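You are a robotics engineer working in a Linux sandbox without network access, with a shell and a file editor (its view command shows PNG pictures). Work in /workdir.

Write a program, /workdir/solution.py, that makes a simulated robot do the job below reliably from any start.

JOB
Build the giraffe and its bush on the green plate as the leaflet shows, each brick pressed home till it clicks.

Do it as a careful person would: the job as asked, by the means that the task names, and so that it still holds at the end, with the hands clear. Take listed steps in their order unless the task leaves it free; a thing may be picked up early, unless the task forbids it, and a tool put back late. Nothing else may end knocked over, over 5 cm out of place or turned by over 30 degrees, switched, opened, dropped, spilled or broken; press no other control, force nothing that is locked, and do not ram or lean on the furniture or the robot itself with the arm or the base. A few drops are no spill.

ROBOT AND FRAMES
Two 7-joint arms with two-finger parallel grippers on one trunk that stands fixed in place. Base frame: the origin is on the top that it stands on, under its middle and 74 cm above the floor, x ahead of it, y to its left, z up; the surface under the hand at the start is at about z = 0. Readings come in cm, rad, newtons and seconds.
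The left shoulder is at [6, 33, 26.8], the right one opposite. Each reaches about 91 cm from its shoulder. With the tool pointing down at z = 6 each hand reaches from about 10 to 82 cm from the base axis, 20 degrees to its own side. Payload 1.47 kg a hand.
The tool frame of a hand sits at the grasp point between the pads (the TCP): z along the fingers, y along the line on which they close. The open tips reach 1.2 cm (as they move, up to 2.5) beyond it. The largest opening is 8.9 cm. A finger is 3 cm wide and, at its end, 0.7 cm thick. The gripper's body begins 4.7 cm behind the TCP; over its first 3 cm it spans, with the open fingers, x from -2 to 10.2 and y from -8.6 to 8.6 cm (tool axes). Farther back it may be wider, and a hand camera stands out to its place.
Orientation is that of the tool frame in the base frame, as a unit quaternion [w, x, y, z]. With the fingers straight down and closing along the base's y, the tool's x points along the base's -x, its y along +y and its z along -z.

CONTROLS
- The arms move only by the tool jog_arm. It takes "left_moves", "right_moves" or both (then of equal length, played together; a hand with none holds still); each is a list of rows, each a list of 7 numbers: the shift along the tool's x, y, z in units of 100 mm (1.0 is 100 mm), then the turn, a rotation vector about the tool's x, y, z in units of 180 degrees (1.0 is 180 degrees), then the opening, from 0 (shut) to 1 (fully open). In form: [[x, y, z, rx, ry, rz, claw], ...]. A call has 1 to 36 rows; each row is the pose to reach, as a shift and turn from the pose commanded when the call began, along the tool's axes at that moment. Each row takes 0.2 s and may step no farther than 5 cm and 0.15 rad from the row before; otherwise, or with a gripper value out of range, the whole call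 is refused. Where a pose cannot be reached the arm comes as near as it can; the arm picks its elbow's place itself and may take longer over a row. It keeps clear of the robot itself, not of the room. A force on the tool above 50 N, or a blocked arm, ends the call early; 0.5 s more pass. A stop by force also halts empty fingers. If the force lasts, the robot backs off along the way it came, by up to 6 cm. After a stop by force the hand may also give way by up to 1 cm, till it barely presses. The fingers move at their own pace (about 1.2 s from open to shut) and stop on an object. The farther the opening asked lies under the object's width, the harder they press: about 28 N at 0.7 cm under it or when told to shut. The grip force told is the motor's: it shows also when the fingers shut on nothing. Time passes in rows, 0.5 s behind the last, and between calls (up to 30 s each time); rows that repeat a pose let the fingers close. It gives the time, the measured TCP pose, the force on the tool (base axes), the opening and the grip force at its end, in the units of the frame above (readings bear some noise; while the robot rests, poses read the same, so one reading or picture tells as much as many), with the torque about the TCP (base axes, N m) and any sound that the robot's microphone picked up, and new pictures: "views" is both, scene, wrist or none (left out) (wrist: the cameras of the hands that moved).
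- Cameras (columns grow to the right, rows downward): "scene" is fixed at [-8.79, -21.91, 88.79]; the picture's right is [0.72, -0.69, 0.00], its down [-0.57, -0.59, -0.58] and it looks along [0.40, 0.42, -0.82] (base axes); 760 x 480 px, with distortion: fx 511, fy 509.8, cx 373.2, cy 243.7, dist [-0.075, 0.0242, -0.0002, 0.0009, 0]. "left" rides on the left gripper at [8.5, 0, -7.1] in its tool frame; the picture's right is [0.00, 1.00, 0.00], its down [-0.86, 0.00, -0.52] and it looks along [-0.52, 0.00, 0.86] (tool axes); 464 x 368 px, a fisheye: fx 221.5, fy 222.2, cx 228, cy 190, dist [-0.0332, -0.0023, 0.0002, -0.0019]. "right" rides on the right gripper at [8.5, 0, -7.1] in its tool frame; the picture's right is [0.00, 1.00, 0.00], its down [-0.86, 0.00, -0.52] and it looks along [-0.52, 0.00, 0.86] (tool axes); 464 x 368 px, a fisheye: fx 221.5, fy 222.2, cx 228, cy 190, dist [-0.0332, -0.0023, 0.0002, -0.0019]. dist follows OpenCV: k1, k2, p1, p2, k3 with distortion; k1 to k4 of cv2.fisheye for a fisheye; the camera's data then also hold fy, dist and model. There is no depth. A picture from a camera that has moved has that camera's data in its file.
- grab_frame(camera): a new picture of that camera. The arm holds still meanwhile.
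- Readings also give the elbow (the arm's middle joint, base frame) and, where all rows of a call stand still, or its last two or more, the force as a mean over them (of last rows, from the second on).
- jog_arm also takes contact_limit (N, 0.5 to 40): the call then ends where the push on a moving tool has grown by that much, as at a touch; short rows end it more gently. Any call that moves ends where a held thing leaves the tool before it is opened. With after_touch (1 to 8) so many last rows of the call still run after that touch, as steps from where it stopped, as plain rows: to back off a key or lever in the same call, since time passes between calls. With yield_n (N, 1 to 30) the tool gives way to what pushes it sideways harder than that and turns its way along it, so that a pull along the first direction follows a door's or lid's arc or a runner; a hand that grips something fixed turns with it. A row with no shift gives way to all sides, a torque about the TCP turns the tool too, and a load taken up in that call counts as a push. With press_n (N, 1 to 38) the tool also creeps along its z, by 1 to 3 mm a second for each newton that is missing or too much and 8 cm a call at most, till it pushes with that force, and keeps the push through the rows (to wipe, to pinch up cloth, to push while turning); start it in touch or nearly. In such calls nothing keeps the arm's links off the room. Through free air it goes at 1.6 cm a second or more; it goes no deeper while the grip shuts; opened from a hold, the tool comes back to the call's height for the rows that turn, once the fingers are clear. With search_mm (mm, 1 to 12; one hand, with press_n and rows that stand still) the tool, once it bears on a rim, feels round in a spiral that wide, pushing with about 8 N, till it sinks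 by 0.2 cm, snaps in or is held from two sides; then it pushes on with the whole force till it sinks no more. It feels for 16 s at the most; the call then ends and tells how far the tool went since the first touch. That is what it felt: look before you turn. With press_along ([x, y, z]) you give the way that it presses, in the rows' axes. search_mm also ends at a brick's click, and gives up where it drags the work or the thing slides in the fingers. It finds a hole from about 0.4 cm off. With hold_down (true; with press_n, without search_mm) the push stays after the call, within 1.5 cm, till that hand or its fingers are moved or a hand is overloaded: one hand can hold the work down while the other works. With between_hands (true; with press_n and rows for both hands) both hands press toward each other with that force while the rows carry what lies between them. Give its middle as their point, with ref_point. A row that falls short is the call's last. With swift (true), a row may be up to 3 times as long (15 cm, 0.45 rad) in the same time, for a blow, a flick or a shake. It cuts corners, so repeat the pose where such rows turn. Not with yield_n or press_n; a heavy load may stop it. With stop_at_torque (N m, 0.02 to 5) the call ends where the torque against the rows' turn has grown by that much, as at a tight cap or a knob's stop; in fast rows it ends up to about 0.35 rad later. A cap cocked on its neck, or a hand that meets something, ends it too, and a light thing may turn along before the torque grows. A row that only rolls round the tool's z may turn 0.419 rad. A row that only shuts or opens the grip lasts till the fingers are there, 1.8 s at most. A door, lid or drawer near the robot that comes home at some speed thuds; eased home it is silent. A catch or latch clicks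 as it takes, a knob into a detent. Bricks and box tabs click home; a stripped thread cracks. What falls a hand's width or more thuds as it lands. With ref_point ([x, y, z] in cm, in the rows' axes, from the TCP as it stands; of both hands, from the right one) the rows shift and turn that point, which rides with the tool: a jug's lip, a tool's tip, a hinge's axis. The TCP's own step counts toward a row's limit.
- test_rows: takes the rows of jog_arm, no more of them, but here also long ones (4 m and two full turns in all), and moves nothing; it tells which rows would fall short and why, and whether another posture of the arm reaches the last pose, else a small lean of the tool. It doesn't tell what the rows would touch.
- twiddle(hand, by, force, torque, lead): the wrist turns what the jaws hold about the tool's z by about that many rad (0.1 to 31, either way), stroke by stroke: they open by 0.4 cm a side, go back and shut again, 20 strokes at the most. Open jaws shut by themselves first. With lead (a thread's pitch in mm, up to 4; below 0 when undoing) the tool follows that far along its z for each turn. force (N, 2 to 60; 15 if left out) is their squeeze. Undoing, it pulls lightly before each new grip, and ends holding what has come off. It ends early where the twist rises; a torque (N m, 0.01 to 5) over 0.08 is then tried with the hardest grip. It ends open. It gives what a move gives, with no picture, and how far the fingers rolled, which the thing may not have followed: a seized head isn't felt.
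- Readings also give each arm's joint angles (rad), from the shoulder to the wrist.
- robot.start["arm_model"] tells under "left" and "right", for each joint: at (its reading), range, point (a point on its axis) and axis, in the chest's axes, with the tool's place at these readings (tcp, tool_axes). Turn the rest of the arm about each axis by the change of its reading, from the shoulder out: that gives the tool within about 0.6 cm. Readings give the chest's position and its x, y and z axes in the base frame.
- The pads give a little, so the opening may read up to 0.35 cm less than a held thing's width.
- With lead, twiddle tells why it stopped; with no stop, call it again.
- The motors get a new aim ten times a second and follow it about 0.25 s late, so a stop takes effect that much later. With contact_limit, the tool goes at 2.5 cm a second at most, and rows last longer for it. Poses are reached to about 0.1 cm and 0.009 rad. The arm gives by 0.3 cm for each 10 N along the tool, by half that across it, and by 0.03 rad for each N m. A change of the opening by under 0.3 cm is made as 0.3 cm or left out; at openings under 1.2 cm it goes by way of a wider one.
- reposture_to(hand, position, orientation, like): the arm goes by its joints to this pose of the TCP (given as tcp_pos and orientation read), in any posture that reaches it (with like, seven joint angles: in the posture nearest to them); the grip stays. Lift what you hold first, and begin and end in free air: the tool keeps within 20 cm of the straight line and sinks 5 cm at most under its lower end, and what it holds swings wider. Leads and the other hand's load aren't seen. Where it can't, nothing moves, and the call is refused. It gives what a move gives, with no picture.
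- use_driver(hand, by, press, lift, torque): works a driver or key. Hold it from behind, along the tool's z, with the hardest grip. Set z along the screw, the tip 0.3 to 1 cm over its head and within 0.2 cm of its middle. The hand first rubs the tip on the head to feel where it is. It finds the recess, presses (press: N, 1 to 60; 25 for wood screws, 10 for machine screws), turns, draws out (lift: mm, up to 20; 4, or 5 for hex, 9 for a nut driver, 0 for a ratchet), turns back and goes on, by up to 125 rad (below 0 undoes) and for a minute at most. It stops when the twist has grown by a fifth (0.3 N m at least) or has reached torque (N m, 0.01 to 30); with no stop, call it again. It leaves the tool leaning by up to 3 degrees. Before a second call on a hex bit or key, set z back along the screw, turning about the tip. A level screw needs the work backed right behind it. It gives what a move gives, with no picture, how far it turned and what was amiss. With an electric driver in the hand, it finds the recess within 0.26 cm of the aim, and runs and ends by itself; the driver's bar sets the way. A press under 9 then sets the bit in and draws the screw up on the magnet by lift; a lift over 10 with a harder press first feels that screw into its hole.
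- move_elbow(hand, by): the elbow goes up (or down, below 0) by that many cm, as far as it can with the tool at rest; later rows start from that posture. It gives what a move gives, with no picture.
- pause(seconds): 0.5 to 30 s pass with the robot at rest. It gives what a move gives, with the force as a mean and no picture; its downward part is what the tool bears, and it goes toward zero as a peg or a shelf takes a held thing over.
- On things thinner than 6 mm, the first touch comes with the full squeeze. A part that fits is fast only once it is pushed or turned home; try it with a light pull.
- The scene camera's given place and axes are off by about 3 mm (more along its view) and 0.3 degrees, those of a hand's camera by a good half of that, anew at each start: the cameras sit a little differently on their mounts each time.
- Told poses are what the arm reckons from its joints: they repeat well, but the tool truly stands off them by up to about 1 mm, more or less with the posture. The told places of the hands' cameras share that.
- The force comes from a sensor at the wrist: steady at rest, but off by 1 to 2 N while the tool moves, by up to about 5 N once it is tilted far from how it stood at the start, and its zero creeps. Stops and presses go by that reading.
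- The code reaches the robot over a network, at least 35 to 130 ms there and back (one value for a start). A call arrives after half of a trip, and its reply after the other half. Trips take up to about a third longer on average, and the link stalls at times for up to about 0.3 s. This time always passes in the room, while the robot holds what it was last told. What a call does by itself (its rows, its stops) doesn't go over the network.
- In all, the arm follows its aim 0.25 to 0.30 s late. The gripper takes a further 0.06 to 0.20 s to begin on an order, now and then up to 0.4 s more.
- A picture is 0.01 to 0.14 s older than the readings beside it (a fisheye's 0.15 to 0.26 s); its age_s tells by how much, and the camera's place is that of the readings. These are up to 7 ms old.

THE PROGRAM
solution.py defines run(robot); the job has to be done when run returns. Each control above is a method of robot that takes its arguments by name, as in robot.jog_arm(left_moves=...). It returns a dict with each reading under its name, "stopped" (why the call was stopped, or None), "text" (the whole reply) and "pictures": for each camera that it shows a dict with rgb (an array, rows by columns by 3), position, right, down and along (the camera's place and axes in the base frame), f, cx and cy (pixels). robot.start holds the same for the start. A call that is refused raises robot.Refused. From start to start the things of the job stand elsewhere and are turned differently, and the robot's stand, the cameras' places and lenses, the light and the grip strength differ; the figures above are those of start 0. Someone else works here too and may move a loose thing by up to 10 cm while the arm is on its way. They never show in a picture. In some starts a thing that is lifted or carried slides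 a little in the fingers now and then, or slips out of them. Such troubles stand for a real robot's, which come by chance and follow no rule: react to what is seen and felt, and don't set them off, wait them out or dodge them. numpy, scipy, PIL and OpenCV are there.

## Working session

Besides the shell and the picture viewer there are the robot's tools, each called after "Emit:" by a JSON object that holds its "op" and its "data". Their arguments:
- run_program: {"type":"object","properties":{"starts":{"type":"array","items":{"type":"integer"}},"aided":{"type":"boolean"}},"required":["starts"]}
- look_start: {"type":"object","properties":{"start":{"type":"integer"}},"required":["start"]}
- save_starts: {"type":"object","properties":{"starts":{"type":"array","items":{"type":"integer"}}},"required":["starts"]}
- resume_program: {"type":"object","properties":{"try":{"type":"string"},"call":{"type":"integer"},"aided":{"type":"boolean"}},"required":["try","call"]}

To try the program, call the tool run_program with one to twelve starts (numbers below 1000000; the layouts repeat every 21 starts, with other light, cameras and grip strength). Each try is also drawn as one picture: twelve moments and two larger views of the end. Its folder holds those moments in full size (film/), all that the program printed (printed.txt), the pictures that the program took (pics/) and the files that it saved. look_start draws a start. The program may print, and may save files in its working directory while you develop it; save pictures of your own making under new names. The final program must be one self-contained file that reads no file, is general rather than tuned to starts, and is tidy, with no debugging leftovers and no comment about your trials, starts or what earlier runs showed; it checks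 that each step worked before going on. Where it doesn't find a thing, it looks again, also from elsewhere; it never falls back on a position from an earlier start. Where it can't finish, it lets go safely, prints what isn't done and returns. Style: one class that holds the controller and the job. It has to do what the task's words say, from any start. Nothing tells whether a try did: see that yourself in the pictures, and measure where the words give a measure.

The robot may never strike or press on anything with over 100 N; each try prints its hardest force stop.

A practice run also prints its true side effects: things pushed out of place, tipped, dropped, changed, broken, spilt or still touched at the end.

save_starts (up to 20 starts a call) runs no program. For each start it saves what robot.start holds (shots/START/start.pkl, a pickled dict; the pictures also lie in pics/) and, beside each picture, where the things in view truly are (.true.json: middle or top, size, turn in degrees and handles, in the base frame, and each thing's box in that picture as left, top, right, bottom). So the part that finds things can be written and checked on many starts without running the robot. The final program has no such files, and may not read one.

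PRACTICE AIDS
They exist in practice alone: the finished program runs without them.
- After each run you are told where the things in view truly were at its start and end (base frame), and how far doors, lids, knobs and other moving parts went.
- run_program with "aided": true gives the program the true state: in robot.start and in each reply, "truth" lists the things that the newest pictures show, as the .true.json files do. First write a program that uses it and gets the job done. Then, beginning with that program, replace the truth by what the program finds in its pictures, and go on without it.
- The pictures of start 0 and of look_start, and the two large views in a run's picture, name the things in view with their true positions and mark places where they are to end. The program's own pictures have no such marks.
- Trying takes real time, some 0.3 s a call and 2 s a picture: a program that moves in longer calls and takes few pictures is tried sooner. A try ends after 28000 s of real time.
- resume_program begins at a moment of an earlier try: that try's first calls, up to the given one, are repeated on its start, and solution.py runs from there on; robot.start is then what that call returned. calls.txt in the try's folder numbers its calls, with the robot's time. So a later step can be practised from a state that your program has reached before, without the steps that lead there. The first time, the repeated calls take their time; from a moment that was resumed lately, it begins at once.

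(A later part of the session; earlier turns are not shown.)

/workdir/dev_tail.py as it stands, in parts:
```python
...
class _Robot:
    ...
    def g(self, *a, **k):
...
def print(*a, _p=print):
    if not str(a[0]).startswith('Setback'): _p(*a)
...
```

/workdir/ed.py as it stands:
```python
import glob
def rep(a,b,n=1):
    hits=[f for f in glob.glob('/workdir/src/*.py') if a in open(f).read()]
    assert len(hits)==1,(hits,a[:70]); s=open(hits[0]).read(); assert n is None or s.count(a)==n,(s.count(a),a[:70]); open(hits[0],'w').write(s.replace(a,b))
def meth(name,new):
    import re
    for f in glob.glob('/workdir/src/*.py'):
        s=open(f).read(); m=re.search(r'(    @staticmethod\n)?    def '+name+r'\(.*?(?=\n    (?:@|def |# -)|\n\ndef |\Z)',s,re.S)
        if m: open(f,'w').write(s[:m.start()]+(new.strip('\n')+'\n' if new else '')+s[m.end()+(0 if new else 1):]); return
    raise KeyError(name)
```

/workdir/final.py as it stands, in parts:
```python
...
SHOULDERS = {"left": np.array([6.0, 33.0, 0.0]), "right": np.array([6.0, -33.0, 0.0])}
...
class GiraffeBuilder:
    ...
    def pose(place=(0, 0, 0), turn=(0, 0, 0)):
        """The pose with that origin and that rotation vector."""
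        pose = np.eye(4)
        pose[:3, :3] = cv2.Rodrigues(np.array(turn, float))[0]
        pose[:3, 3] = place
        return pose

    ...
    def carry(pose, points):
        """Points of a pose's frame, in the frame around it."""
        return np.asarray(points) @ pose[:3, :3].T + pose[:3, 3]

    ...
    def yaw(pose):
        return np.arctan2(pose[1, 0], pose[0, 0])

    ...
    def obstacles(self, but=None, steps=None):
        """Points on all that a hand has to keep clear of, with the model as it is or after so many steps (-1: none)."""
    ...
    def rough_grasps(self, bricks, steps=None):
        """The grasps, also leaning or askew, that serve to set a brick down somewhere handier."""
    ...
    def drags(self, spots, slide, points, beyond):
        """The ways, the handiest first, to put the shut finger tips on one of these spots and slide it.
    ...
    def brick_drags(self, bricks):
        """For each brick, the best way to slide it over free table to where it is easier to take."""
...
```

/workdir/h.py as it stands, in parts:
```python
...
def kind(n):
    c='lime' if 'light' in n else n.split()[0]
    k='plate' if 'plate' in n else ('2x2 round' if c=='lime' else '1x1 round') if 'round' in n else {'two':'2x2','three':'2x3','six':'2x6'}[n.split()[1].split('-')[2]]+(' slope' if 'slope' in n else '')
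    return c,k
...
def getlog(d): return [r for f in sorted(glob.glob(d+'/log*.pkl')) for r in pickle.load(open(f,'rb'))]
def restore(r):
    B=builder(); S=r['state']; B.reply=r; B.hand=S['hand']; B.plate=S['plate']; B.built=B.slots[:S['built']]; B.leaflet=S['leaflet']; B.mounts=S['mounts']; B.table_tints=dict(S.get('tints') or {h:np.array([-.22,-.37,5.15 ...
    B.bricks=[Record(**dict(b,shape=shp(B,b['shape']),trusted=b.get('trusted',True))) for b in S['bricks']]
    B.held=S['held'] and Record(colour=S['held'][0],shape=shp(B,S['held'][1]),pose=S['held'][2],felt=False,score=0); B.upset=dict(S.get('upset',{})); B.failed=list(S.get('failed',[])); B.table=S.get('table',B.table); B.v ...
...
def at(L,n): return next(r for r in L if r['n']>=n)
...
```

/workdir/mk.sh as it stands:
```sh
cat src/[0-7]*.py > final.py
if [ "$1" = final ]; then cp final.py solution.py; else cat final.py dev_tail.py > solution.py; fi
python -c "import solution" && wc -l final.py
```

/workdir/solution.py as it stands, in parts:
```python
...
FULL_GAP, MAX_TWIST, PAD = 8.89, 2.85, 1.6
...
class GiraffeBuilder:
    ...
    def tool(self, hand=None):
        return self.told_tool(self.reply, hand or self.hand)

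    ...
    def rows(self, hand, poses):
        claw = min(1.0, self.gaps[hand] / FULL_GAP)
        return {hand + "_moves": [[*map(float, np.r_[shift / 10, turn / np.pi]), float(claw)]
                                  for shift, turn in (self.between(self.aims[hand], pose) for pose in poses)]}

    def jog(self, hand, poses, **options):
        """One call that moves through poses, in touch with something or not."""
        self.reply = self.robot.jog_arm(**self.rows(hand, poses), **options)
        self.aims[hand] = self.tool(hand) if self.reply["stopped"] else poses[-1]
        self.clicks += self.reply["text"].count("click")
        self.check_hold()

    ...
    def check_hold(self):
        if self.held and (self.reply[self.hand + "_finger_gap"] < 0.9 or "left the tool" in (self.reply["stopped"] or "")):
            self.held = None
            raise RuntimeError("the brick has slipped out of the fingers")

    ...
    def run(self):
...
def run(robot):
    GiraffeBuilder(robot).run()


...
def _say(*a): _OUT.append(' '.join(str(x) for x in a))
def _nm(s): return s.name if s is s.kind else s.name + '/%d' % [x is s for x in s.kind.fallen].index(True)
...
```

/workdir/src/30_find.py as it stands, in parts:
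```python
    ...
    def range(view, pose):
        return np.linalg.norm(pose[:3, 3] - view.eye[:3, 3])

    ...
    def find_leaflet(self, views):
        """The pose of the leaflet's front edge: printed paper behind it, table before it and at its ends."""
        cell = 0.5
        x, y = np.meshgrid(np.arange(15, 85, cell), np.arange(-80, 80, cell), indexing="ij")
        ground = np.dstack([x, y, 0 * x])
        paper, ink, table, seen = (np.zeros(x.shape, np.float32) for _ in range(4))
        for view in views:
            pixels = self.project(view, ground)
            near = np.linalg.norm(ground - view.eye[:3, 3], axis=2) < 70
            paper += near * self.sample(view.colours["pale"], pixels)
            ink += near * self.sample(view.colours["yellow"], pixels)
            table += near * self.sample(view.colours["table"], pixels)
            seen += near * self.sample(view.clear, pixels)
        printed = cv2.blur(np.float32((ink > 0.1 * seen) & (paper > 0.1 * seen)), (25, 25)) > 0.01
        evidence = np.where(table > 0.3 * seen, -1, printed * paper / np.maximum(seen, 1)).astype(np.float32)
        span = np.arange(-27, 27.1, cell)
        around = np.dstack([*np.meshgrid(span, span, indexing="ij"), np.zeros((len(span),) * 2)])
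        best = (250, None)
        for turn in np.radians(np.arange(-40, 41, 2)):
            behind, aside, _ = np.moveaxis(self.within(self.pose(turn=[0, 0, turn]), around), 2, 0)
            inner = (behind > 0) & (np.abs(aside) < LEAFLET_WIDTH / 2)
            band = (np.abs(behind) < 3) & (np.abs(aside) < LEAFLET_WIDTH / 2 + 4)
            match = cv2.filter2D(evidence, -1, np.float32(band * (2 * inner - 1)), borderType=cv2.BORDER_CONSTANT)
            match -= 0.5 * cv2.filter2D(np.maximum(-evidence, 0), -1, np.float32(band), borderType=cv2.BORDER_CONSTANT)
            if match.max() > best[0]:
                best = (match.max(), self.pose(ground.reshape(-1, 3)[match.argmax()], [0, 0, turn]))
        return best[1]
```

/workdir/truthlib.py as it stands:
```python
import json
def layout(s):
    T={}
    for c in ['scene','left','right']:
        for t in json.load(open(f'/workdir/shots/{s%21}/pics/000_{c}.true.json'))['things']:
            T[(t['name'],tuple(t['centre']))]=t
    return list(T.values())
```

```bash
cd /workdir && sed -i 's/best = (250, None)/best = (300, None)/' src/30_find.py && ./tv.sh runs/022_start113 170 | awk '/STEP 9 /{p=1} /STEP 10 /{p=0} p' | head -50; cat src/50_plan.py
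```

```text
#267 t426.9 cpu26 STEP 9 yellow 2x2 slope
 #278 move left o2x2 [17.02 35.68 0. ] tilt0.0 m2.10 rg19 r12 psi-1 p-25 gap4.7 cost19.3 ROUGH [-0.44 0. 0. ]
!! #290 fetch: RuntimeError('no yellow 2x2 slope brick is to be found or got at')
 #290 RECOVER
 #292 gather {('orange', '2x2'): ([35.35, 39.76, 0. ])}
#292 t467.8 cpu32 STEP 9 yellow 2x2 slope
!! #292 fetch: RuntimeError('no yellow 2x2 slope brick is to be found or got at')
 #292 RECOVER
#294 t471.2 cpu33 STEP 9 yellow 2x2 slope
!! #294 fetch: RuntimeError('no yellow 2x2 slope brick is to be found or got at')
 #294 RECOVER
#296 t474.5 cpu35 STEP 9 yellow 2x2 slope
!! #296 fetch: RuntimeError('no yellow 2x2 slope brick is to be found or got at')
 #296 RECOVER
#308 survey plate [28.07 21.84] -85 leaflet [41.5 11.5] ['b1x1 round?', 'b1x1 round?', 'o2x2', 'o2x2', 'y2x2', 'y2x2 slope', 'y2x3', 'y2x3 slope']
#308 t507.6 cpu42 STEP 9 yellow 2x2 slope
 #314 move left y2x2 slope [9.99 40.74 0. ] tilt0.0 m1.89 rg20 r11 psi13 p-33 gap4.7 cost24.7 ROUGH [-0.58 0. 0. ]
 #330 move left y2x2 slope [26.42 48.38 0. ] tilt0.0 m1.87 rg19 r26 psi0 p-0 gap4.7 cost1.9 r26 psi120 p-0
 #339 aim [-0.03 0.04 4.19] [0.08 -0.08 -0.74] held [0.05 -0. 3.06] (0.44, 0.55)
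 #341 aim [-0.07 0. 0.73] [0.16 0.01 -0.34] held [0.06 -0. 3.06] (0.52, 0.56)
 #342 touch 0.13 F [-1.8 1.5 7.1]
 #343 aim [-0.04 0.01 0.63] [0.16 0.01 0.29] held [-0.04 0. 3.19] (0.48, 0.56)
 #344 rub dz -0.13 rad -0.01 tan 0.02 F [-0.5 -0.4 3. ]
 #348 press 19.0 -> clk 1 sunk 0.30 Fz [3. 9. 9. 13.] z [0. -0.03 -0.2 -0.29] last [-0.03 0.02] lat 1.4

    # ---------------------------------------------------------------- planning

    def grasp_pose(self, brick, heading, pitch=0.0, shift=0.0, low=0.62):
        """The tool pose with the pads on a brick, shifted along heading, their lowest corner that far over its foot."""
        frame = self.pose(turn=[0, 0, heading])
        points = self.within(frame, self.carry(brick.pose, brick.shape.outline))
        least, most = points.min(0), points.max(0)
        height = max(least[2], most[2] - 3.9) + low + 0.7 * np.cos(pitch) + PAD * abs(np.sin(pitch))
        middle = self.carry(frame, [(least[0] + most[0]) / 2 + shift, (least[1] + most[1]) / 2, height])
        return self.pose(middle) @ self.attitude(heading, pitch) @ self.pose([0, 0, 0.7 - self.reach(brick.shape)])

    def reach(self, shape):
        """How far the finger tips reach beyond the TCP with such a brick between them."""
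        return self.tip(2 * shape.half.min())

    def bites(self, shape, hold):
        """Whether both pads meet a brick, held like that, where it is widest."""
        own = self.carry(hold, shape.skin)
        on_pad = (np.abs(own[:, 0]) < 1.2) & (own[:, 2] < self.reach(shape) - 0.3)
        slack = 0.3 if shape.kind.form == "box" or shape is not shape.kind and shape.kind.form == "slope" else 0.06
        return on_pad.sum() > 3 and np.ptp(own[on_pad, 1]) > np.ptp(own[:, 1]) - slack

    def landing(self, shape, hold):
        """How to set down a brick that is held like that.

        Gives the fingers' pitch, how far the brick is then from being on its feet, and how far it
        has to drop. A brick that would only tip back is set down as it lay.
        """
        ups = np.vstack([shape.ups, [0, 0, 1]]) @ hold[:3, :3].T
        pitches = np.clip(np.arctan2(ups[:, 0], -ups[:, 2]), *PITCH_RANGE)
        leans = np.arccos(np.minimum(1, ups[:, 0] * np.sin(pitches) - ups[:, 2] * np.cos(pitches)))
        leans += np.r_[3.0 * (leans[:-1] > 0.95 * np.arctan(shape.kind.half[0])), 2.0]
        pitch = pitches[leans.argmin()]
        foot = (self.carry(hold, shape.outline) @ [np.sin(pitch), 0, -np.cos(pitch)]).min()
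        return pitch, leans.min(), max(0.0, foot + self.reach(shape) * np.cos(pitch) + PAD * abs(np.sin(pitch)) + 0.15)

    def square_headings(self, brick, rough=False):
        """The headings at which the pads lie flat on a brick's sides; rough: any that hold it, and fewer round a round one."""
        shape = brick.shape
        count = 24 if shape.name == "1x1 round" and not rough else max(2, shape.twins)
        if rough and (shape is not shape.kind or shape.form != "slope"):
            count = 12 if shape.form == "round" else 4
        return self.yaw(brick.pose) + np.arange(count) * 2 * np.pi / count

    def strain(self, hand, pose):
        """What a pose costs the arm; infinite where it is plainly out of reach or would flip the wrist."""
        _, bearing, _, twist = self.stance(hand, pose)[:4]
        wrist, other = self.carry(pose, [0, 0, -27])[:2], SHOULDERS[hand][:2] * [1, -1]
        reach, outward = np.linalg.norm(wrist - SHOULDERS[hand][:2]), pose[:2, 2] @ [np.cos(bearing), np.sin(bearing)]
        across = min(np.linalg.norm(pose[:2, 3] - other), np.linalg.norm(wrist - other))
        if abs(twist) > MAX_TWIST or abs(bearing) > 1.75 or not 19 < reach < 67 or across < 19 or outward > 0.4:
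            return np.inf
        for which, failed in self.failed:
            if which == hand and np.abs(pose - failed)[:3, 3].max() < 0.8 and np.abs(pose - failed)[:3, :3].max() < 0.14:
                return np.inf
        return (0.6 * abs(twist) + 8 * max(0, abs(twist) - 2.5) + 1.5 * max(0, 22.5 - reach) + 0.4 * max(0, reach - 52)
                + 0.5 * max(0, 26 - across) + 1.5 * max(0, 8 - np.linalg.norm(wrist)))

    def effort(self, hand, pose):
        """What it costs to bring a hand to a pose."""
        if hand != self.hand:
            return 22.0
        start, end = self.present_stance(hand), self.stance(hand, pose)
        apart = np.hypot(*(self.tool()[:2, 3] - pose[:2, 3]))
        return 0.05 * apart + 0.6 * abs(end[3] - start[3]) + 3 * (apart > 3 or abs(end[3] - start[3]) > 0.3)

    def grasp(self, hand, brick, pose, points, cost=0.0):
        """The grasp of a brick from that tool pose, with its cost; None if the hand has no room for it."""
        cost += self.strain(hand, pose)
        if cost == np.inf or self.clearance([pose], self.hand_boxes(2 * brick.shape.half.min()), points) < 0.1:
            return None
        hold = np.linalg.inv(pose) @ brick.pose
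        own = self.carry(hold, brick.shape.skin)
        span = 2 * np.abs(own[np.abs(own[:, 0]) < 2.2, 1]).max()
        for slack, tightness in ((1.5, 0), (1.0, 1), (0.6, 3)):
            way, gap = [pose, self.raised(pose, 1.5), self.raised(pose, 4)], span + slack
            room = self.clearance(way, self.hand_boxes(gap), points) if gap < FULL_GAP else 0
            if room > 0.15:
                cost += tightness + self.effort(hand, pose) + 6 * max(0, 0.6 - room)
                return Record(hand=hand, brick=brick, pose=pose, hold=hold, gap=gap, cost=cost, seat=None, slide=None)
        return None

    def support(self, slot):
        """The middle of the studs that bear a slot's brick, on the plate."""
        studs = np.vstack([self.carry(place, shape.studs) for shape, place in self.model()])
        local = self.within(slot.place, studs)
        return studs[(np.abs(local[:, :2]) < slot.shape.half).all(1) & (np.abs(local[:, 2]) < 1)].mean(0)

    def seats(self, hand, slot, hold):
        """The costs and tool poses that bring a brick held like that into a slot, the best first."""
        points, boxes = self.obstacles(), self.hand_boxes(2 * slot.shape.half[1] + 0.7)
        seats, support = [], self.carry(self.plate, self.support(slot))
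        for twin in range(slot.shape.twins):
            place = self.spun(slot.place, twin * 2 * np.pi / slot.shape.twins)
            seat = self.plate @ place @ np.linalg.inv(hold)
            cost = self.strain(hand, seat) + 3 * np.hypot(*(seat[:3, 3] - support)[:2])
            if slot.shape.name == "1x1 round" and self.clearance([seat], self.hand_boxes(2 * slot.shape.half[1]), points) < 0.15:
                continue
            if cost < np.inf and self.clearance([self.raised(seat, z) for z in (0.3, 2, PLACE_HOVER)], boxes, points) > 0.2:
                turn = abs(self.stance(hand, seat)[3] - self.present_stance(hand)[3])
                seats.append(Record(cost=cost + 0.3 * turn, tool=seat, place=place))
        return sorted(seats, key=lambda seat: seat.cost)

    def direct_grasps(self, slot, bricks):
        """The grasps from which a brick can go straight into the slot."""
        for hand, brick in product(SIDES, [brick for brick in bricks if brick.shape is slot.shape]):
            points, shifts = self.obstacles(but=brick), (0, -0.8, 0.8) if slot.shape.name in ("1x1 round", "2x3") else [0]
            for heading, shift in product(self.square_headings(brick), shifts):
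                grasp = self.grasp(hand, brick, self.grasp_pose(brick, heading, shift=shift), points)
                if grasp and len(brick.shape.studs) == 1:
                    grasp.hold = self.spun(grasp.hold, heading - self.yaw(brick.pose))
                for seat in self.seats(hand, slot, grasp.hold) if grasp else []:
                    yield Record(**{**vars(grasp), "cost": grasp.cost + seat.cost, "seat": seat.tool})

    def leaning_poses(self, brick, heading):
        """Costs and tool poses, the best first, in which the pads hold a brick from that heading."""
        shape, found = brick.shape, []
        for (pitch, shift), low in product(LEANS, [0.3] if shape is shape.kind else [0.2, 0.7, 1.2]):
            pose = self.grasp_pose(brick, heading, pitch, shift, low if pitch or shape is not shape.kind else 0.62)
            hold = np.linalg.inv(pose) @ brick.pose
            if self.bites(shape, hold):
                _, lean, drop = self.landing(shape, hold)
                found.append((5 * abs(pitch) + 1.5 * abs(shift) + (16 * lean + 5 * drop) / shape.kind.half[1], pose))
        return sorted(found, key=lambda entry: entry[0])

    def rough_grasps(self, bricks, steps=None):
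        """The grasps, also leaning or askew, that serve to set a brick down somewhere handier."""
        for brick, hand in product(bricks, sorted(SIDES, key=lambda hand: hand != self.hand)):
            radius, bearing = self.stance(hand, brick.pose)[:2]
            if radius > 72:
                continue
            square = self.square_headings(brick, rough=True)
            askew = bearing + np.array(ASKEW) if brick.shape is brick.shape.kind else []
            points = self.obstacles(brick, steps)
            for heading in [*square, *askew]:
                off = 0 if brick.shape.form == "round" else min(self.wrap(heading - square), key=abs)
                grasps = (self.grasp(hand, brick, pose, points, 16 + cost + 9 * abs(off) + 10 * (abs(off) > 0.65))
                          for cost, pose in (self.leaning_poses(brick, heading) if abs(off) < 0.8 else []))
                for grasp in islice(filter(None, grasps), 3):
                    grasp.hold = self.spun(grasp.hold, off)
                    yield grasp

    def room(self, shape, pose, points):
        """The level distance from a shape's footprint to the nearest of these points that is near the table."""
        local = self.within(pose, points[points[:, 2] < 3.5])
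        return np.linalg.norm(np.maximum(np.abs(local[:, :2]) - shape.half, 0), axis=1).min()

    def is_inside(self, place, margin=0.0):
        """Whether a place lies among those where things were found, so that there is table."""
        return cv2.pointPolygonTest(cv2.convexHull(np.float32(self.table)), tuple(map(float, place[:2])), True) > -margin

    def drags(self, spots, slide, points, beyond):
        """The ways, the handiest first, to put the shut finger tips on one of these spots and slide it.

        The hand has to clear points at the start, and beyond at the end.
        """
        boxes, found = self.hand_boxes(0.0), []
        for hand, spot, (twist, pitch, roll) in product(SIDES, spots, DRAG_LEANS):
            bearing, edge = self.stance(hand, self.pose(spot))[1], [-1.4 * np.sign(pitch), 0.7 * np.sign(roll), self.tip(0)]
            pose = self.pose(spot) @ self.attitude(bearing + twist, pitch, roll) @ self.pose(np.negative(edge))
            cost = max(self.strain(hand, pose), self.strain(hand, slide @ pose)) + 22 * (hand != self.hand)
            if cost < np.inf and min(self.clearance([self.raised(pose, 0.5)], boxes, points),
                                     self.clearance([self.raised(slide @ pose, 0.5)], boxes, beyond)) > 0.2:
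                cost += 4 * abs(pitch) + 4 * abs(roll) + 0.3 * np.linalg.norm(spot - np.mean(spots, axis=0))
                found.append(Record(hand=hand, pose=pose, gap=0.0, cost=cost, seat=None, slide=slide))
        return sorted(found, key=lambda drag: drag.cost)

    def brick_drags(self, bricks):
        """For each brick, the best way to slide it over free table to where it is easier to take."""
        for brick in (brick for brick in bricks if self.carry(brick.pose, brick.shape.outline)[:, 2].min() < 0.3):
            shape, points, slides = brick.shape, self.obstacles(but=brick), []

            def ease(pose):
                return min(self.room(shape, pose, points), 2.0) + min(17, *(self.stance(hand, pose)[0] for hand in SIDES))

            for length, angle in product((3, 4.5, 6, 7.5, 9), np.arange(24) * np.pi / 12):
                way = [self.pose(share * length * np.array([np.cos(angle), np.sin(angle), 0])) for share in (0.4, 0.7, 1)]
                if (self.is_inside((way[-1] @ brick.pose)[:3, 3], 2.0) and self.is_on_table(way[-1] @ brick.pose)
                        and all(self.room(shape, slide @ brick.pose, points) > 0.1 for slide in way)):
                    slides.append((ease(way[-1] @ brick.pose) - ease(brick.pose) - 0.15 * length, way[-1]))
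            spot = self.carry(brick.pose, shape.studs.mean(0) if shape is shape.kind else [0, 0, shape.top])
            for gain, slide in sorted(slides, key=lambda entry: -entry[0])[:4]:
                drags = self.drags([spot], slide, points, points) if gain > 0.5 else []
                if drags:
                    yield Record(**vars(drags[0]), brick=brick)
                    break

    def plan_move(self, bricks):
        """The best way to move one of these bricks somewhere handier or, failing that, one of their neighbours."""
        neighbours = [other for other in self.bricks if all(other is not brick for brick in bricks)
                      and any(np.linalg.norm(other.pose[:3, 3] - brick.pose[:3, 3]) < 9 for brick in bricks)]
        for moves in (self.rough_grasps(bricks), self.brick_drags(bricks), self.rough_grasps(neighbours)):
            move = min(moves, default=None, key=lambda move: move.cost)
            if move:
                return move
        return None

    def plan_grasp(self, slot, bricks, detours):
        """How to get one of these bricks: directly, or by way of a better place."""
        direct = min(self.direct_grasps(slot, bricks), default=None, key=lambda grasp: grasp.cost)
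        if direct is None:
            return self.plan_move(bricks)
        rough = self.rough_grasps(bricks) if direct.cost > 16 + 10 * detours else []
        return min(direct, *rough, direct, key=lambda grasp: grasp.cost + 10 * detours * (grasp.seat is None))

    def free_spots(self):
        """Tool poses that set the held brick down with room round it, the handiest first."""
        points, shape = self.obstacles(steps=len(self.slots)), self.held.shape
        size, spots = np.linalg.norm(shape.kind.half) + 1.5 * (shape is not shape.kind), []
        for place in product(np.arange(8, 50, 1.5), np.arange(-60, 60, 1.5)):
            if self.is_inside(place, 1.0):
                apart = np.linalg.norm(points[:, :2] - place, axis=1) - size
                room = (apart - np.clip(points[:, 2] - 2, 0, 6)).min()
                radius = min(np.linalg.norm(place - shoulder[:2]) for shoulder in SHOULDERS.values())
                if room > 0.5 and radius > 21:
                    spots.append((0.06 * np.linalg.norm(place - self.tool()[:2, 3]) + 2 * max(0, 3 - room)
                                  + 0.5 * max(0, 25 - radius), place))
        pitch, _, drop = self.landing(shape, self.held.pose)
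        boxes = self.hand_boxes(self.reply[self.hand + "_finger_gap"] + 1.5)
        for (_, place), twist in product(sorted(spots)[:80], (0, 0.8, -0.8, 1.6, -1.6, 2.3, -2.3)):
            tool = self.attitude(self.stance(self.hand, self.pose([*place, 0]))[1] + twist, pitch)
            outline = self.carry(tool @ self.held.pose, shape.outline)
            tool[:3, 3] = [*place - outline[:, :2].mean(0), 0.05 + drop - outline[:, 2].min()]
            if self.strain(self.hand, tool) < 6 and self.clearance([self.raised(tool, 0.4)], boxes, points) > 0.4:
                yield tool

    def is_handy(self, spot):
        """Whether the held brick, set down from there, can be taken on easily: to its slot, or to be stood up."""
        pose, slot = spot @ self.held.pose, self.slots[len(self.built)]
        brick = Record(shape=self.held.shape, pose=self.flat(pose))
        if brick.shape is slot.shape:
            grasps, limit = self.direct_grasps(slot, [brick]), 10
        elif brick.shape is not brick.shape.kind and pose[2, 2] > 0.9:
            grasps, limit = self.rough_grasps([brick]), 33
        else:
            return True
        return any(grasp.cost - self.effort(grasp.hand, grasp.pose) < limit for grasp in grasps)
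```

```bash
cd /workdir && python - <<'EOF'
from h import *
L=getlog('runs/022_start113')
for n in (278,290,309):
    B=restore(at(L,n)); print(n,B.upset,len(B.failed))
    for b in B.bricks: print('  ',b.colour,b.shape.name,b.pose[:3,3].round(1),round(np.degrees(B.yaw(b.pose))),round(b.merit,2),b.seen,b.trusted,round(b.range))
    s=[b for b in B.bricks if b.shape.name=='2x2 slope']; B.failed=[]
    print([ (round(g.cost,1)) for g in B.rough_grasps(s)], list(B.brick_drags(s)) and 'drag')
print([ (t['name'],t['centre'],t['yaw'],t['tilt']) for t in at(L,290)['truth'] if t['centre'][1]>30])
EOF
```

```text
278 {} 1
   yellow 2x3 [18.8 -3.4  0. ] 134 2.05 6 True 20
   brown 1x1 round [29.5 31.9  0. ] 0 1.89 10 True 22
   brown 1x1 round [33.4 32.   0. ] 0 1.75 10 True 22
   yellow 2x2 [24.1 56.2  0. ] 87 2.0 9 True 22
   yellow 2x3 slope [29.7  5.2  0. ] 127 1.69 10 True 23
   orange 2x2 [24.1 39.6  0. ] 2 2.0 11 True 23
   orange 2x2 [17.1 35.5  0. ] 12 1.95 7 True 24
   yellow 2x2 slope [ 9.9 40.5  0. ] 79 1.87 4 True 20
[] []
290 {} 1
   yellow 2x3 [18.8 -3.4  0. ] 134 2.05 6 True 20
   brown 1x1 round [33.4 32.   0. ] 0 1.75 10 True 22
   yellow 2x2 [24.1 56.2  0. ] 87 2.0 9 True 22
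   yellow 2x3 slope [29.7  5.2  0. ] 127 1.69 10 True 23
   yellow 2x2 slope [ 9.9 40.5  0. ] 79 1.87 4 True 20
   orange 2x2 [24.  39.7  0. ] 0 2.18 12 True 15
   brown 1x1 round [29.5 31.9  0. ] 0 1.38 11 True 14
   orange 2x2 [32. 39.  0.] 13 0 2 True 99
[] []
309 {} 0
   orange 2x2 [32.  39.1  0. ] 13 2.1 3 True 41
   brown 1x1 round [29.5 32.1  0. ] 0 1.49 1 True 43
   brown 1x1 round [33.4 32.2  0. ] 0 1.44 1 True 42
   yellow 2x2 [24.  56.1  0. ] -2 1.9 2 True 40
   orange 2x2 [23.8 39.7  0. ] 1 1.86 3 True 47
   yellow 2x2 slope [ 9.8 40.8  0. ] 80 1.79 3 True 49
   yellow 2x3 [18.7 -3.2  0. ] 134 2.09 4 True 40
   yellow 2x3 slope [30.   5.1  0. ] 127 2.06 4 True 40
[np.float64(27.0), np.float64(26.4)] []
[('yellow two-by-two sloped brick', [10.0, 40.8, 1.2], 79.0, 0), ('orange two-by-two brick', [24.0, 39.7, 1.2], -89.0, 0), ('yellow two-by-two brick', [24.2, 56.1, 1.2], -2.0, 0), ('orange two-by-two brick', [32.1, 39.0, 1.2], -77.0, 0)]
```

```bash
cd /workdir && cat truthlib.py; cat > tn.py <<'EOF'
from h import *
d=[]
for s in range(21):
    for t in layout(s):
        r=min(np.hypot(*(np.array(t['centre'])-p)[:2]) for p in SHOULDERS.values()); r0=np.hypot(*t['centre'][:2])
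        d.append((round(r,1),round(r0,1),s,kind(t['name'])[1],t['centre'][:2]))
print(sorted(d)[:10]); print(sorted(d,key=lambda x:x[1])[:5])
L=getlog('runs/022_start113'); B=restore(at(L,290)); B.failed=[]; B.built=[]
for name in ('2x2','2x2 slope','2x3 slope','2x6','1x1 round'):
    print(name)
    for r in (8,8.5,9,9.5,10,11):
        o=''
        for bearing in (-.3,1.0):
            for yaw in np.radians(np.arange(0,180,15)):
                b=Record(colour='yellow',shape=B.shapes[name],pose=B.pose(SHOULDERS['left']+[r*np.cos(bearing),r*np.sin(bearing),0],[0,0,bearing+yaw]),merit=2,seen=3,trusted=True,range=20,clock=0); B.bricks=[b]
                o+='g' if next(B.rough_grasps([b]),None) else 'd' if next(B.brick_drags([b]),None) else '.'
            o+=' '
        print('  ',r,o)
EOF
python tn.py
```

```text
import json
def layout(s):
    T={}
    for c in ['scene','left','right']:
        for t in json.load(open(f'/workdir/shots/{s%21}/pics/000_{c}.true.json'))['things']:
            T[(t['name'],tuple(t['centre']))]=t
    return list(T.values())
[(np.float64(8.8), np.float64(42.0), 8, '2x2 slope', [10.0, 40.8]), (np.float64(9.3), np.float64(42.1), 17, '2x2', [11.7, 40.4]), (np.float64(9.3), np.float64(42.9), 9, '2x2', [8.1, 42.1]), (np.float64(9.4), np.float64(36.1), 12, '2x2', [15.4, 32.6]), (np.float64(9.4), np.float64(41.9), 20, '2x2 slope', [12.1, 40.1]), (np.float64(9.5), np.float64(37.8), 1, '2x2', [15.4, 34.5]), (np.float64(9.7), np.float64(37.6), 9, '2x2 slope', [15.6, 34.2]), (np.float64(9.7), np.float64(38.1), 18, '2x2 slope', [15.5, 34.8]), (np.float64(9.9), np.float64(37.2), 17, '2x2 slope', [15.9, 33.6]), (np.float64(9.9), np.float64(38.5), 11, '2x2', [15.7, 35.1])]
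[(np.float64(27.5), np.float64(9.9), 9, '2x3', [8.2, 5.6]), (np.float64(31.8), np.float64(10.0), 10, '2x2 slope', [9.9, -1.4]), (np.float64(26.8), np.float64(10.5), 10, '2x2', [8.4, 6.3]), (np.float64(31.8), np.float64(10.5), 20, '2x3', [10.4, -1.5]), (np.float64(28.5), np.float64(10.8), 17, '2x3', [9.7, 4.7])]
2x2
   8 gggggggg.ggg gggggggg.ggg 
   8.5 gggggggggggg gggggggggggg 
   9 gggggggggggg gggggggggggg 
   9.5 gggggggggggg gggggggggggg 
   10 gggggggggggg gggggggggggg 
   11 gggggggggggg gggggggggggg 
2x2 slope
   8 g.......dddg g.......dddg 
   8.5 gg...ddddddg gg...ddddddg 
   9 ggddddddddgg ggddddddddgg 
   9.5 gggdddddddgg gggddddddggg 
   10 ggggdddddggg ggggdddddggg 
   11 gggggddggggg gggggddggggg 
2x3 slope
   8 .......ddddg .......ddddg 
   8.5 g.....dddddg g.....dddddg 
   9 gg..ddddddgg gg..ddddddgg 
   9.5 gggdddddddgg gg.ddddddggg 
   10 gggddddddggg gggddddddggg 
   11 gggggddggggg gggggddggggg 
2x6
   8 gg.........g gg.........g 
   8.5 gg.ddddddd.g gg.ddddddd.g 
   9 gggdddddddgg gggdddddddgg 
   9.5 ggggddddddgg ggggdddddggg 
   10 gggggddddggg ggggdddddggg 
   11 gggggddggggg gggggddggggg 
1x1 round
   8 gggggggggggg gggggggggggg 
   8.5 gggggggggggg gggggggggggg 
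   9 gggggggggggg gggggggggggg 
   9.5 gggggggggggg gggggggggggg 
   10 gggggggggggg gggggggggggg 
   11 gggggggggggg gggggggggggg 
```

```bash
cd /workdir && grep -h DRAG runs/0[12]*/trace.txt | cut -c1-160 | head -20; grep -l DRAG runs/0[12]*/trace.txt; cat > tn2.py <<'EOF'
from h import *
L=getlog('runs/022_start113'); B=restore(at(L,290)); B.failed=[]; B.built=[]
for name in ('2x2 slope','2x3 slope'):
    for r in (8,8.5,9):
        o=''
        for yaw in np.radians(np.arange(0,180,15)):
            bearing=1.0
            b=Record(colour='yellow',shape=B.shapes[name],pose=B.pose(SHOULDERS['left']+[r*np.cos(bearing),r*np.sin(bearing),0],[0,0,bearing+yaw]),merit=2,seen=3,trusted=True,range=20,clock=0); B.bricks=[b]
            pts=B.obstacles(but=b); sl=B.pose(6*np.array([np.cos(bearing),np.sin(bearing),0]))
            o+=' '+'/'.join(str(len(B.drags([B.carry(b.pose,s)],sl,pts,pts))) for s in [b.shape.studs.mean(0),*b.shape.studs[:2]])
        print(name,r,o)
EOF
python tn2.py; cat e8.py
```

```text
  #35 move left y2x2 slope [16.45 32.84  0.  ] tilt0.0 m2.11 rg21 r12 psi73 p0 roll37 gap0.0 cost3.4 DRAG[6.5  3.75]
  #94 move left y2x2 slope [15.54 34.75  0.  ] tilt0.0 m2.01 rg21 r10 psi-90 p0 roll-37 gap0.0 cost3.5 DRAG[5.8  1.55]
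  #46 move left y2x2 slope [12.06 40.13  0.  ] tilt0.0 m1.94 rg21 r11 psi-73 p0 roll-37 gap0.0 cost3.4 DRAG[6.5  3.75]
  #22 move left y2x2 slope [15.62 34.2   0.  ] tilt0.0 m2.03 rg21 r11 psi-73 p-0 roll-37 gap0.0 cost3.4 DRAG[ 6.36 -6.36]
  #298 move left y2x2 slope [15.65 34.16  0.  ] tilt0.0 m1.95 rg21 r11 psi-73 p0 roll-37 gap0.0 cost3.4 DRAG[7.5 0. ]
  #288 move left y2x2 slope [16.48 32.84  0.  ] tilt0.0 m2.03 rg21 r12 psi73 p-0 roll37 gap0.0 cost3.4 DRAG[7.5 0. ]
  #302 move left y2x2 slope [15.82 33.6   0.  ] tilt0.0 m2.12 rg21 r11 psi90 p0 roll49 gap0.0 cost4.4 DRAG[7.5 0. ]
  #295 move left y2x2 slope [15.65 34.78  0.  ] tilt0.0 m2.05 rg21 r11 psi-90 p-0 roll-37 gap0.0 cost3.5 DRAG[7.5 0. ]
  #295 move left y2x2 slope [12.13 40.14  0.  ] tilt0.0 m2.01 rg21 r11 psi-73 p-0 roll-37 gap0.0 cost3.4 DRAG[8.69 2.33]
runs/021_start14/trace.txt
runs/021_start18/trace.txt
runs/021_start20/trace.txt
runs/021_start9/trace.txt
runs/022_start114/trace.txt
runs/023_start119/trace.txt
runs/023_start122/trace.txt
runs/023_start123/trace.txt
runs/023_start125/trace.txt
2x2 slope 8  0/0/0 0/0/0 0/0/0 0/0/0 0/2/0 0/6/0 0/8/0 0/12/0 2/12/0 6/12/0 8/12/2 10/12/6
2x2 slope 8.5  0/0/0 0/0/0 0/0/0 0/5/0 0/9/0 2/12/0 6/12/0 8/14/0 12/16/0 12/14/5 12/14/9 12/14/12
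2x2 slope 9  0/0/0 0/4/0 2/8/0 4/12/0 8/13/0 8/14/0 12/14/0 12/19/4 14/19/8 14/19/12 16/19/13 16/19/14
2x3 slope 8  0/0/0 0/0/0 0/0/0 0/0/0 0/0/0 0/6/0 0/12/0 6/12/0 12/14/2 12/16/8 14/16/12 15/18/14
2x3 slope 8.5  0/0/0 0/0/0 0/0/0 0/0/0 0/6/0 0/12/0 7/14/0 12/16/2 14/19/12 16/19/12 19/19/14 19/19/19
2x3 slope 9  0/0/0 0/0/0 0/0/0 0/6/0 2/12/0 8/14/0 12/19/2 14/19/12 19/19/12 19/19/16 19/19/19 19/19/19

def _experiment(B):
    _CAP[:] = 1100, 25
    B.survey(); rng = np.random.default_rng(int(B.plate[0,3]*100)); h = B.hand
    def spot():
        pts = B.obstacles(); P = np.array([p for p in product(np.arange(12,45,1.),np.arange(-50,60,1.)) if B.is_inside(p,-2) and 25<np.hypot(*(p-SHOULDERS[h][:2]))<45])
        return max(P, key=lambda p: np.linalg.norm(pts[:,:2]-p,axis=1).min())
    if abs(B.plate[1,3]-20.5) < 0.15:
        p = spot(); r, be = B.stance(h, B.pose([*p,0]))[:2]
        for pitch, tw in ((0,0),(-0.3,0),(-0.5,0),(0.5,1.6),(0.8,1.6),(1.0,1.6),(1.0,-1.6),(0.9,2.3)):
            B.gaps[h] = 1.6; g = B.stance_pose(h, r, be, B.tip(1.6)*np.cos(pitch)+1.6*abs(np.sin(pitch)), tw, pitch)
            if not B.hover(h, g, 4, picture=False): print('no', pitch, tw); continue
            B.go(B.pose([0,0,0.3])@g); f0 = B.reply[h+'_force'][2]
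            for z in np.arange(0.2,-1.0,-0.1):
                B.jog(h, [B.pose([0,0,z])@g]*2)
                if B.reply[h+'_force'][2]-f0 > 1.5: break
            print('corner', pitch, tw, 'box corner z at touch', round(B.tool()[2,3]-g[2,3],2), 'F0', f0, 'F', B.reply[h+'_force'][2]); B.aims[h]=B.tool(); B.go(B.raised(g,4))
    def until(*acts):
        for k in range(4):
            if B.attempt(*([lambda: B.recover(k)] if k else []), *acts): return True
        return False
    near = [b for b in B.bricks if b.shape.form == 'slope' and B.stance(h, b.pose)[0] < 11.5]
    for b in near:
        at = b.pose[:3,3]
        def get():
            nonlocal at
            for _ in range(3):
                B.gather()
                m = B.approach(lambda: B.plan_move([min((b for b in B.bricks if b.colour == 'yellow'), key=lambda b: np.linalg.norm(b.pose[:3,3]-at))]))
                B.relocate(m)
                if m.slide is None: break
                at = (m.slide @ m.brick.pose)[:3,3]
        _say('NEAR'); print('near-base slope', until(get))
    kinds = [('brown','1x1 round'),('yellow','2x2'),('lime','2x2 round'),('yellow','2x2 slope'),('brown','1x1 round'),('orange','2x2'),('yellow','2x3 slope'),('brown','2x2'),('yellow','2x3'),('yellow','2x6')]
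    for i in np.roll(np.arange(10), -rng.integers(10))[:7]:
        c, k = kinds[i]; _say(f'DROP {c} {k} t{B.reply["clock"]}')
        def drop():
            B.gather()
            m = B.approach(lambda: min(B.rough_grasps([b for b in B.find_bricks(c, B.shapes[k]) if b.shape is b.shape.kind]), key=lambda g: g.cost, default=None))
            if m is None: raise RuntimeError('none')
            B.take(m); hh = B.hand; p = spot() if rng.random() < 0.65 else B.plate[:2,3] + rng.uniform(-4,4,2)
            r, be = B.stance(hh, B.pose([*p,0]))[:2]
            for tw in (1.5,-1.5,2.4,-2.4,0):
                if B.travel(hh, B.stance_pose(hh, r, be, rng.uniform(6,8), tw, rng.uniform(0.6,1.0), rng.choice([0,0.5,-0.5])), picture=False): break
            B.held = None; B.set_gap(6.0)
        if not until(drop): print(c, k, 'no drop'); continue
        n0, t0 = len(_OUT), B.reply['clock']; ok = until(lambda: B.recover(1), B.gather) and not B.upset
        print(c, k, ok, f'{B.reply["clock"]-t0:.0f}s', [l.split('move ')[1].split(' [')[0].split(' ',1)[1] for l in _OUT[n0:] if ' move ' in l and '!!' not in l], sum(l.startswith('!!') for l in _OUT[n0:]))
    B.attempt(B.inspect); B.attempt(B.park)
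```

```bash
cd /workdir && cat > /tmp/p5.py <<'EOF'
import sys; sys.path.insert(0,'/workdir')
from ed import *
rep('''            spot = self.carry(brick.pose, shape.studs.mean(0) if shape is shape.kind else [0, 0, shape.top])
''','''            spots = self.carry(brick.pose, [shape.studs.mean(0), *shape.studs] if shape is shape.kind else [[0, 0, shape.top]])
''')
rep('self.drags([spot], slide, points, points)','self.drags(spots, slide, points, points)')
rep('0.3 * np.linalg.norm(spot - np.mean(spots, axis=0))','3 * np.linalg.norm(spot - np.mean(spots, axis=0)) / (1 + np.ptp(spots[:, :2], axis=0).max())')
EOF
python /tmp/p5.py; for f in runs/01[0-9]_*/trace.txt runs/02[0-3]_*/trace.txt; do awk -v f=${f:5:12} '/ STEP /{s=$0; sub(/.*STEP /,"",s)} /left the tool/{l=$0; sub(/.*tool[^\[]*/,"",l); print f, s, "@", l}' $f; done | sed 's/ F \[.*//; s/  */ /g' | cut -c1-140 | head -40
```

```text
015_start12/ 5 yellow 2x6 @ [] [26.99 -1.47 11.72]
019_start10/ 0 lime 2x2 round @ [] [ 28.04 -12. 9.39]
019_start12/ 15 brown 1x1 round @ ['heard: thud'] [35.7 23.99 25.29]
019_start12/ 15 brown 1x1 round @ [] [35.64 24.02 26.57]
019_start12/ 15 brown 1x1 round @ 
019_start17/ 9 yellow 2x2 slope @ [] [16.45 32.2 4.51]
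019_start17/ 9 yellow 2x2 slope @ [] [16.03 30.93 4.56]
019_start20/ 16 brown 1x1 round @ [] [31.96 5.99 9.59]
019_start20/ 16 brown 1x1 round @ ['heard: thud'] [26.92 16.95 25.26]
021_start20/ @ ['heard: thud'] [ 7.02 13.6 27.18]
022_start108 1 brown 2x2 @ [] [30.36 26.04 9.65]
022_start110 9 yellow 2x2 slope @ ['heard: thud'] [30.3 26.53 15.68]
022_start113 10 orange 2x2 @ ['heard: thud'] [32.9 35.25 15.59]
022_start116 4 yellow 2x2 @ [] [43.18 40.05 13.28]
022_start116 11 yellow 2x2 @ ['heard: thud'] [38.84 25.47 17.51]
022_start116 14 yellow 2x3 slope @ [] [45.22 44.4 9.68]
022_start116 14 yellow 2x3 slope @ [] [42.48 43.14 5.07]
023_start121 14 yellow 2x3 slope @ [] [ 30.63 -15.82 9.62]
023_start123 2 brown 2x2 @ [] [34.48 21.63 9.54]
```

```bash
cd /workdir && cat > e10.py <<'EOF'

def _experiment(B):
    global _cast
    _CAP[:] = 3200, 26
    rng = np.random.default_rng(int(abs(np.sum(B.reply['pictures']['scene']['rgb'][::7, ::7])))); jog = GiraffeBuilder.jog; left = [6]
    if rng.random() < 0.3:
        _cast = lambda rgb: np.uint8(np.asarray(rgb) * [1, .78, .63]); print('cast')
    def slip(hand, poses, **o):
        if B.held and left[0] and len(poses) >= 5 and 'contact_limit' not in o and not B.held.felt and min(p[2,3] for p in poses) > 7 and rng.random() < 0.2:
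            left[0] -= 1; k = int(rng.integers(1, len(poses) - 2)); rows = B.rows(hand, poses[:k + 3]); held = B.held
            for r in rows[hand + '_moves'][k:]: r[6] = min(1, (B.reply[hand + '_finger_gap'] + 0.9) / FULL_GAP)
            B.reply = B.robot.jog_arm(**rows); B.aims[hand] = B.tool()
            _say(f'  #{B.robot.n} FORCED SLIP {held.colour} {_nm(held.shape)} at {poses[k+1][:3,3]}')
            B.held = None; jog(B, hand, [B.tool()] * 2); B.held = held; B.check_hold()
        else: jog(B, hand, poses, **o)
    B.jog = slip
    B.run()
EOF
sh mk.sh && cat e10.py >> solution.py && python -c "import solution" && python t10.py 0 2>&1 | tail -5
```

```text
1743 final.py
16 2:R-15 8:R-15 9:R-15 11:R20 12:R-15 6s
17 0:shift6.7[ 0. -0.] 0:R-15 2:R-25 6:R20 9:DRAG8[ 0.  -0.6 -0. ] 9:R-15 12:R-15 13:R-15 16:R-15 12s
18 0:R-15 2:R-15 9:DRAG9[-0.  -0.6 -0. ] 9:R20 14:R-15 6s
19 0:shift4.2[-0. -0.] 2:R-15 5:R-15 11:R-0 13:R-25 6s
20 0:R-15 1:R-15 2:R-25 9:DRAG9[ 0.  -0.5 -0. ] 9:R20 11:R-15 12:R-15 13:R-15 7s
```

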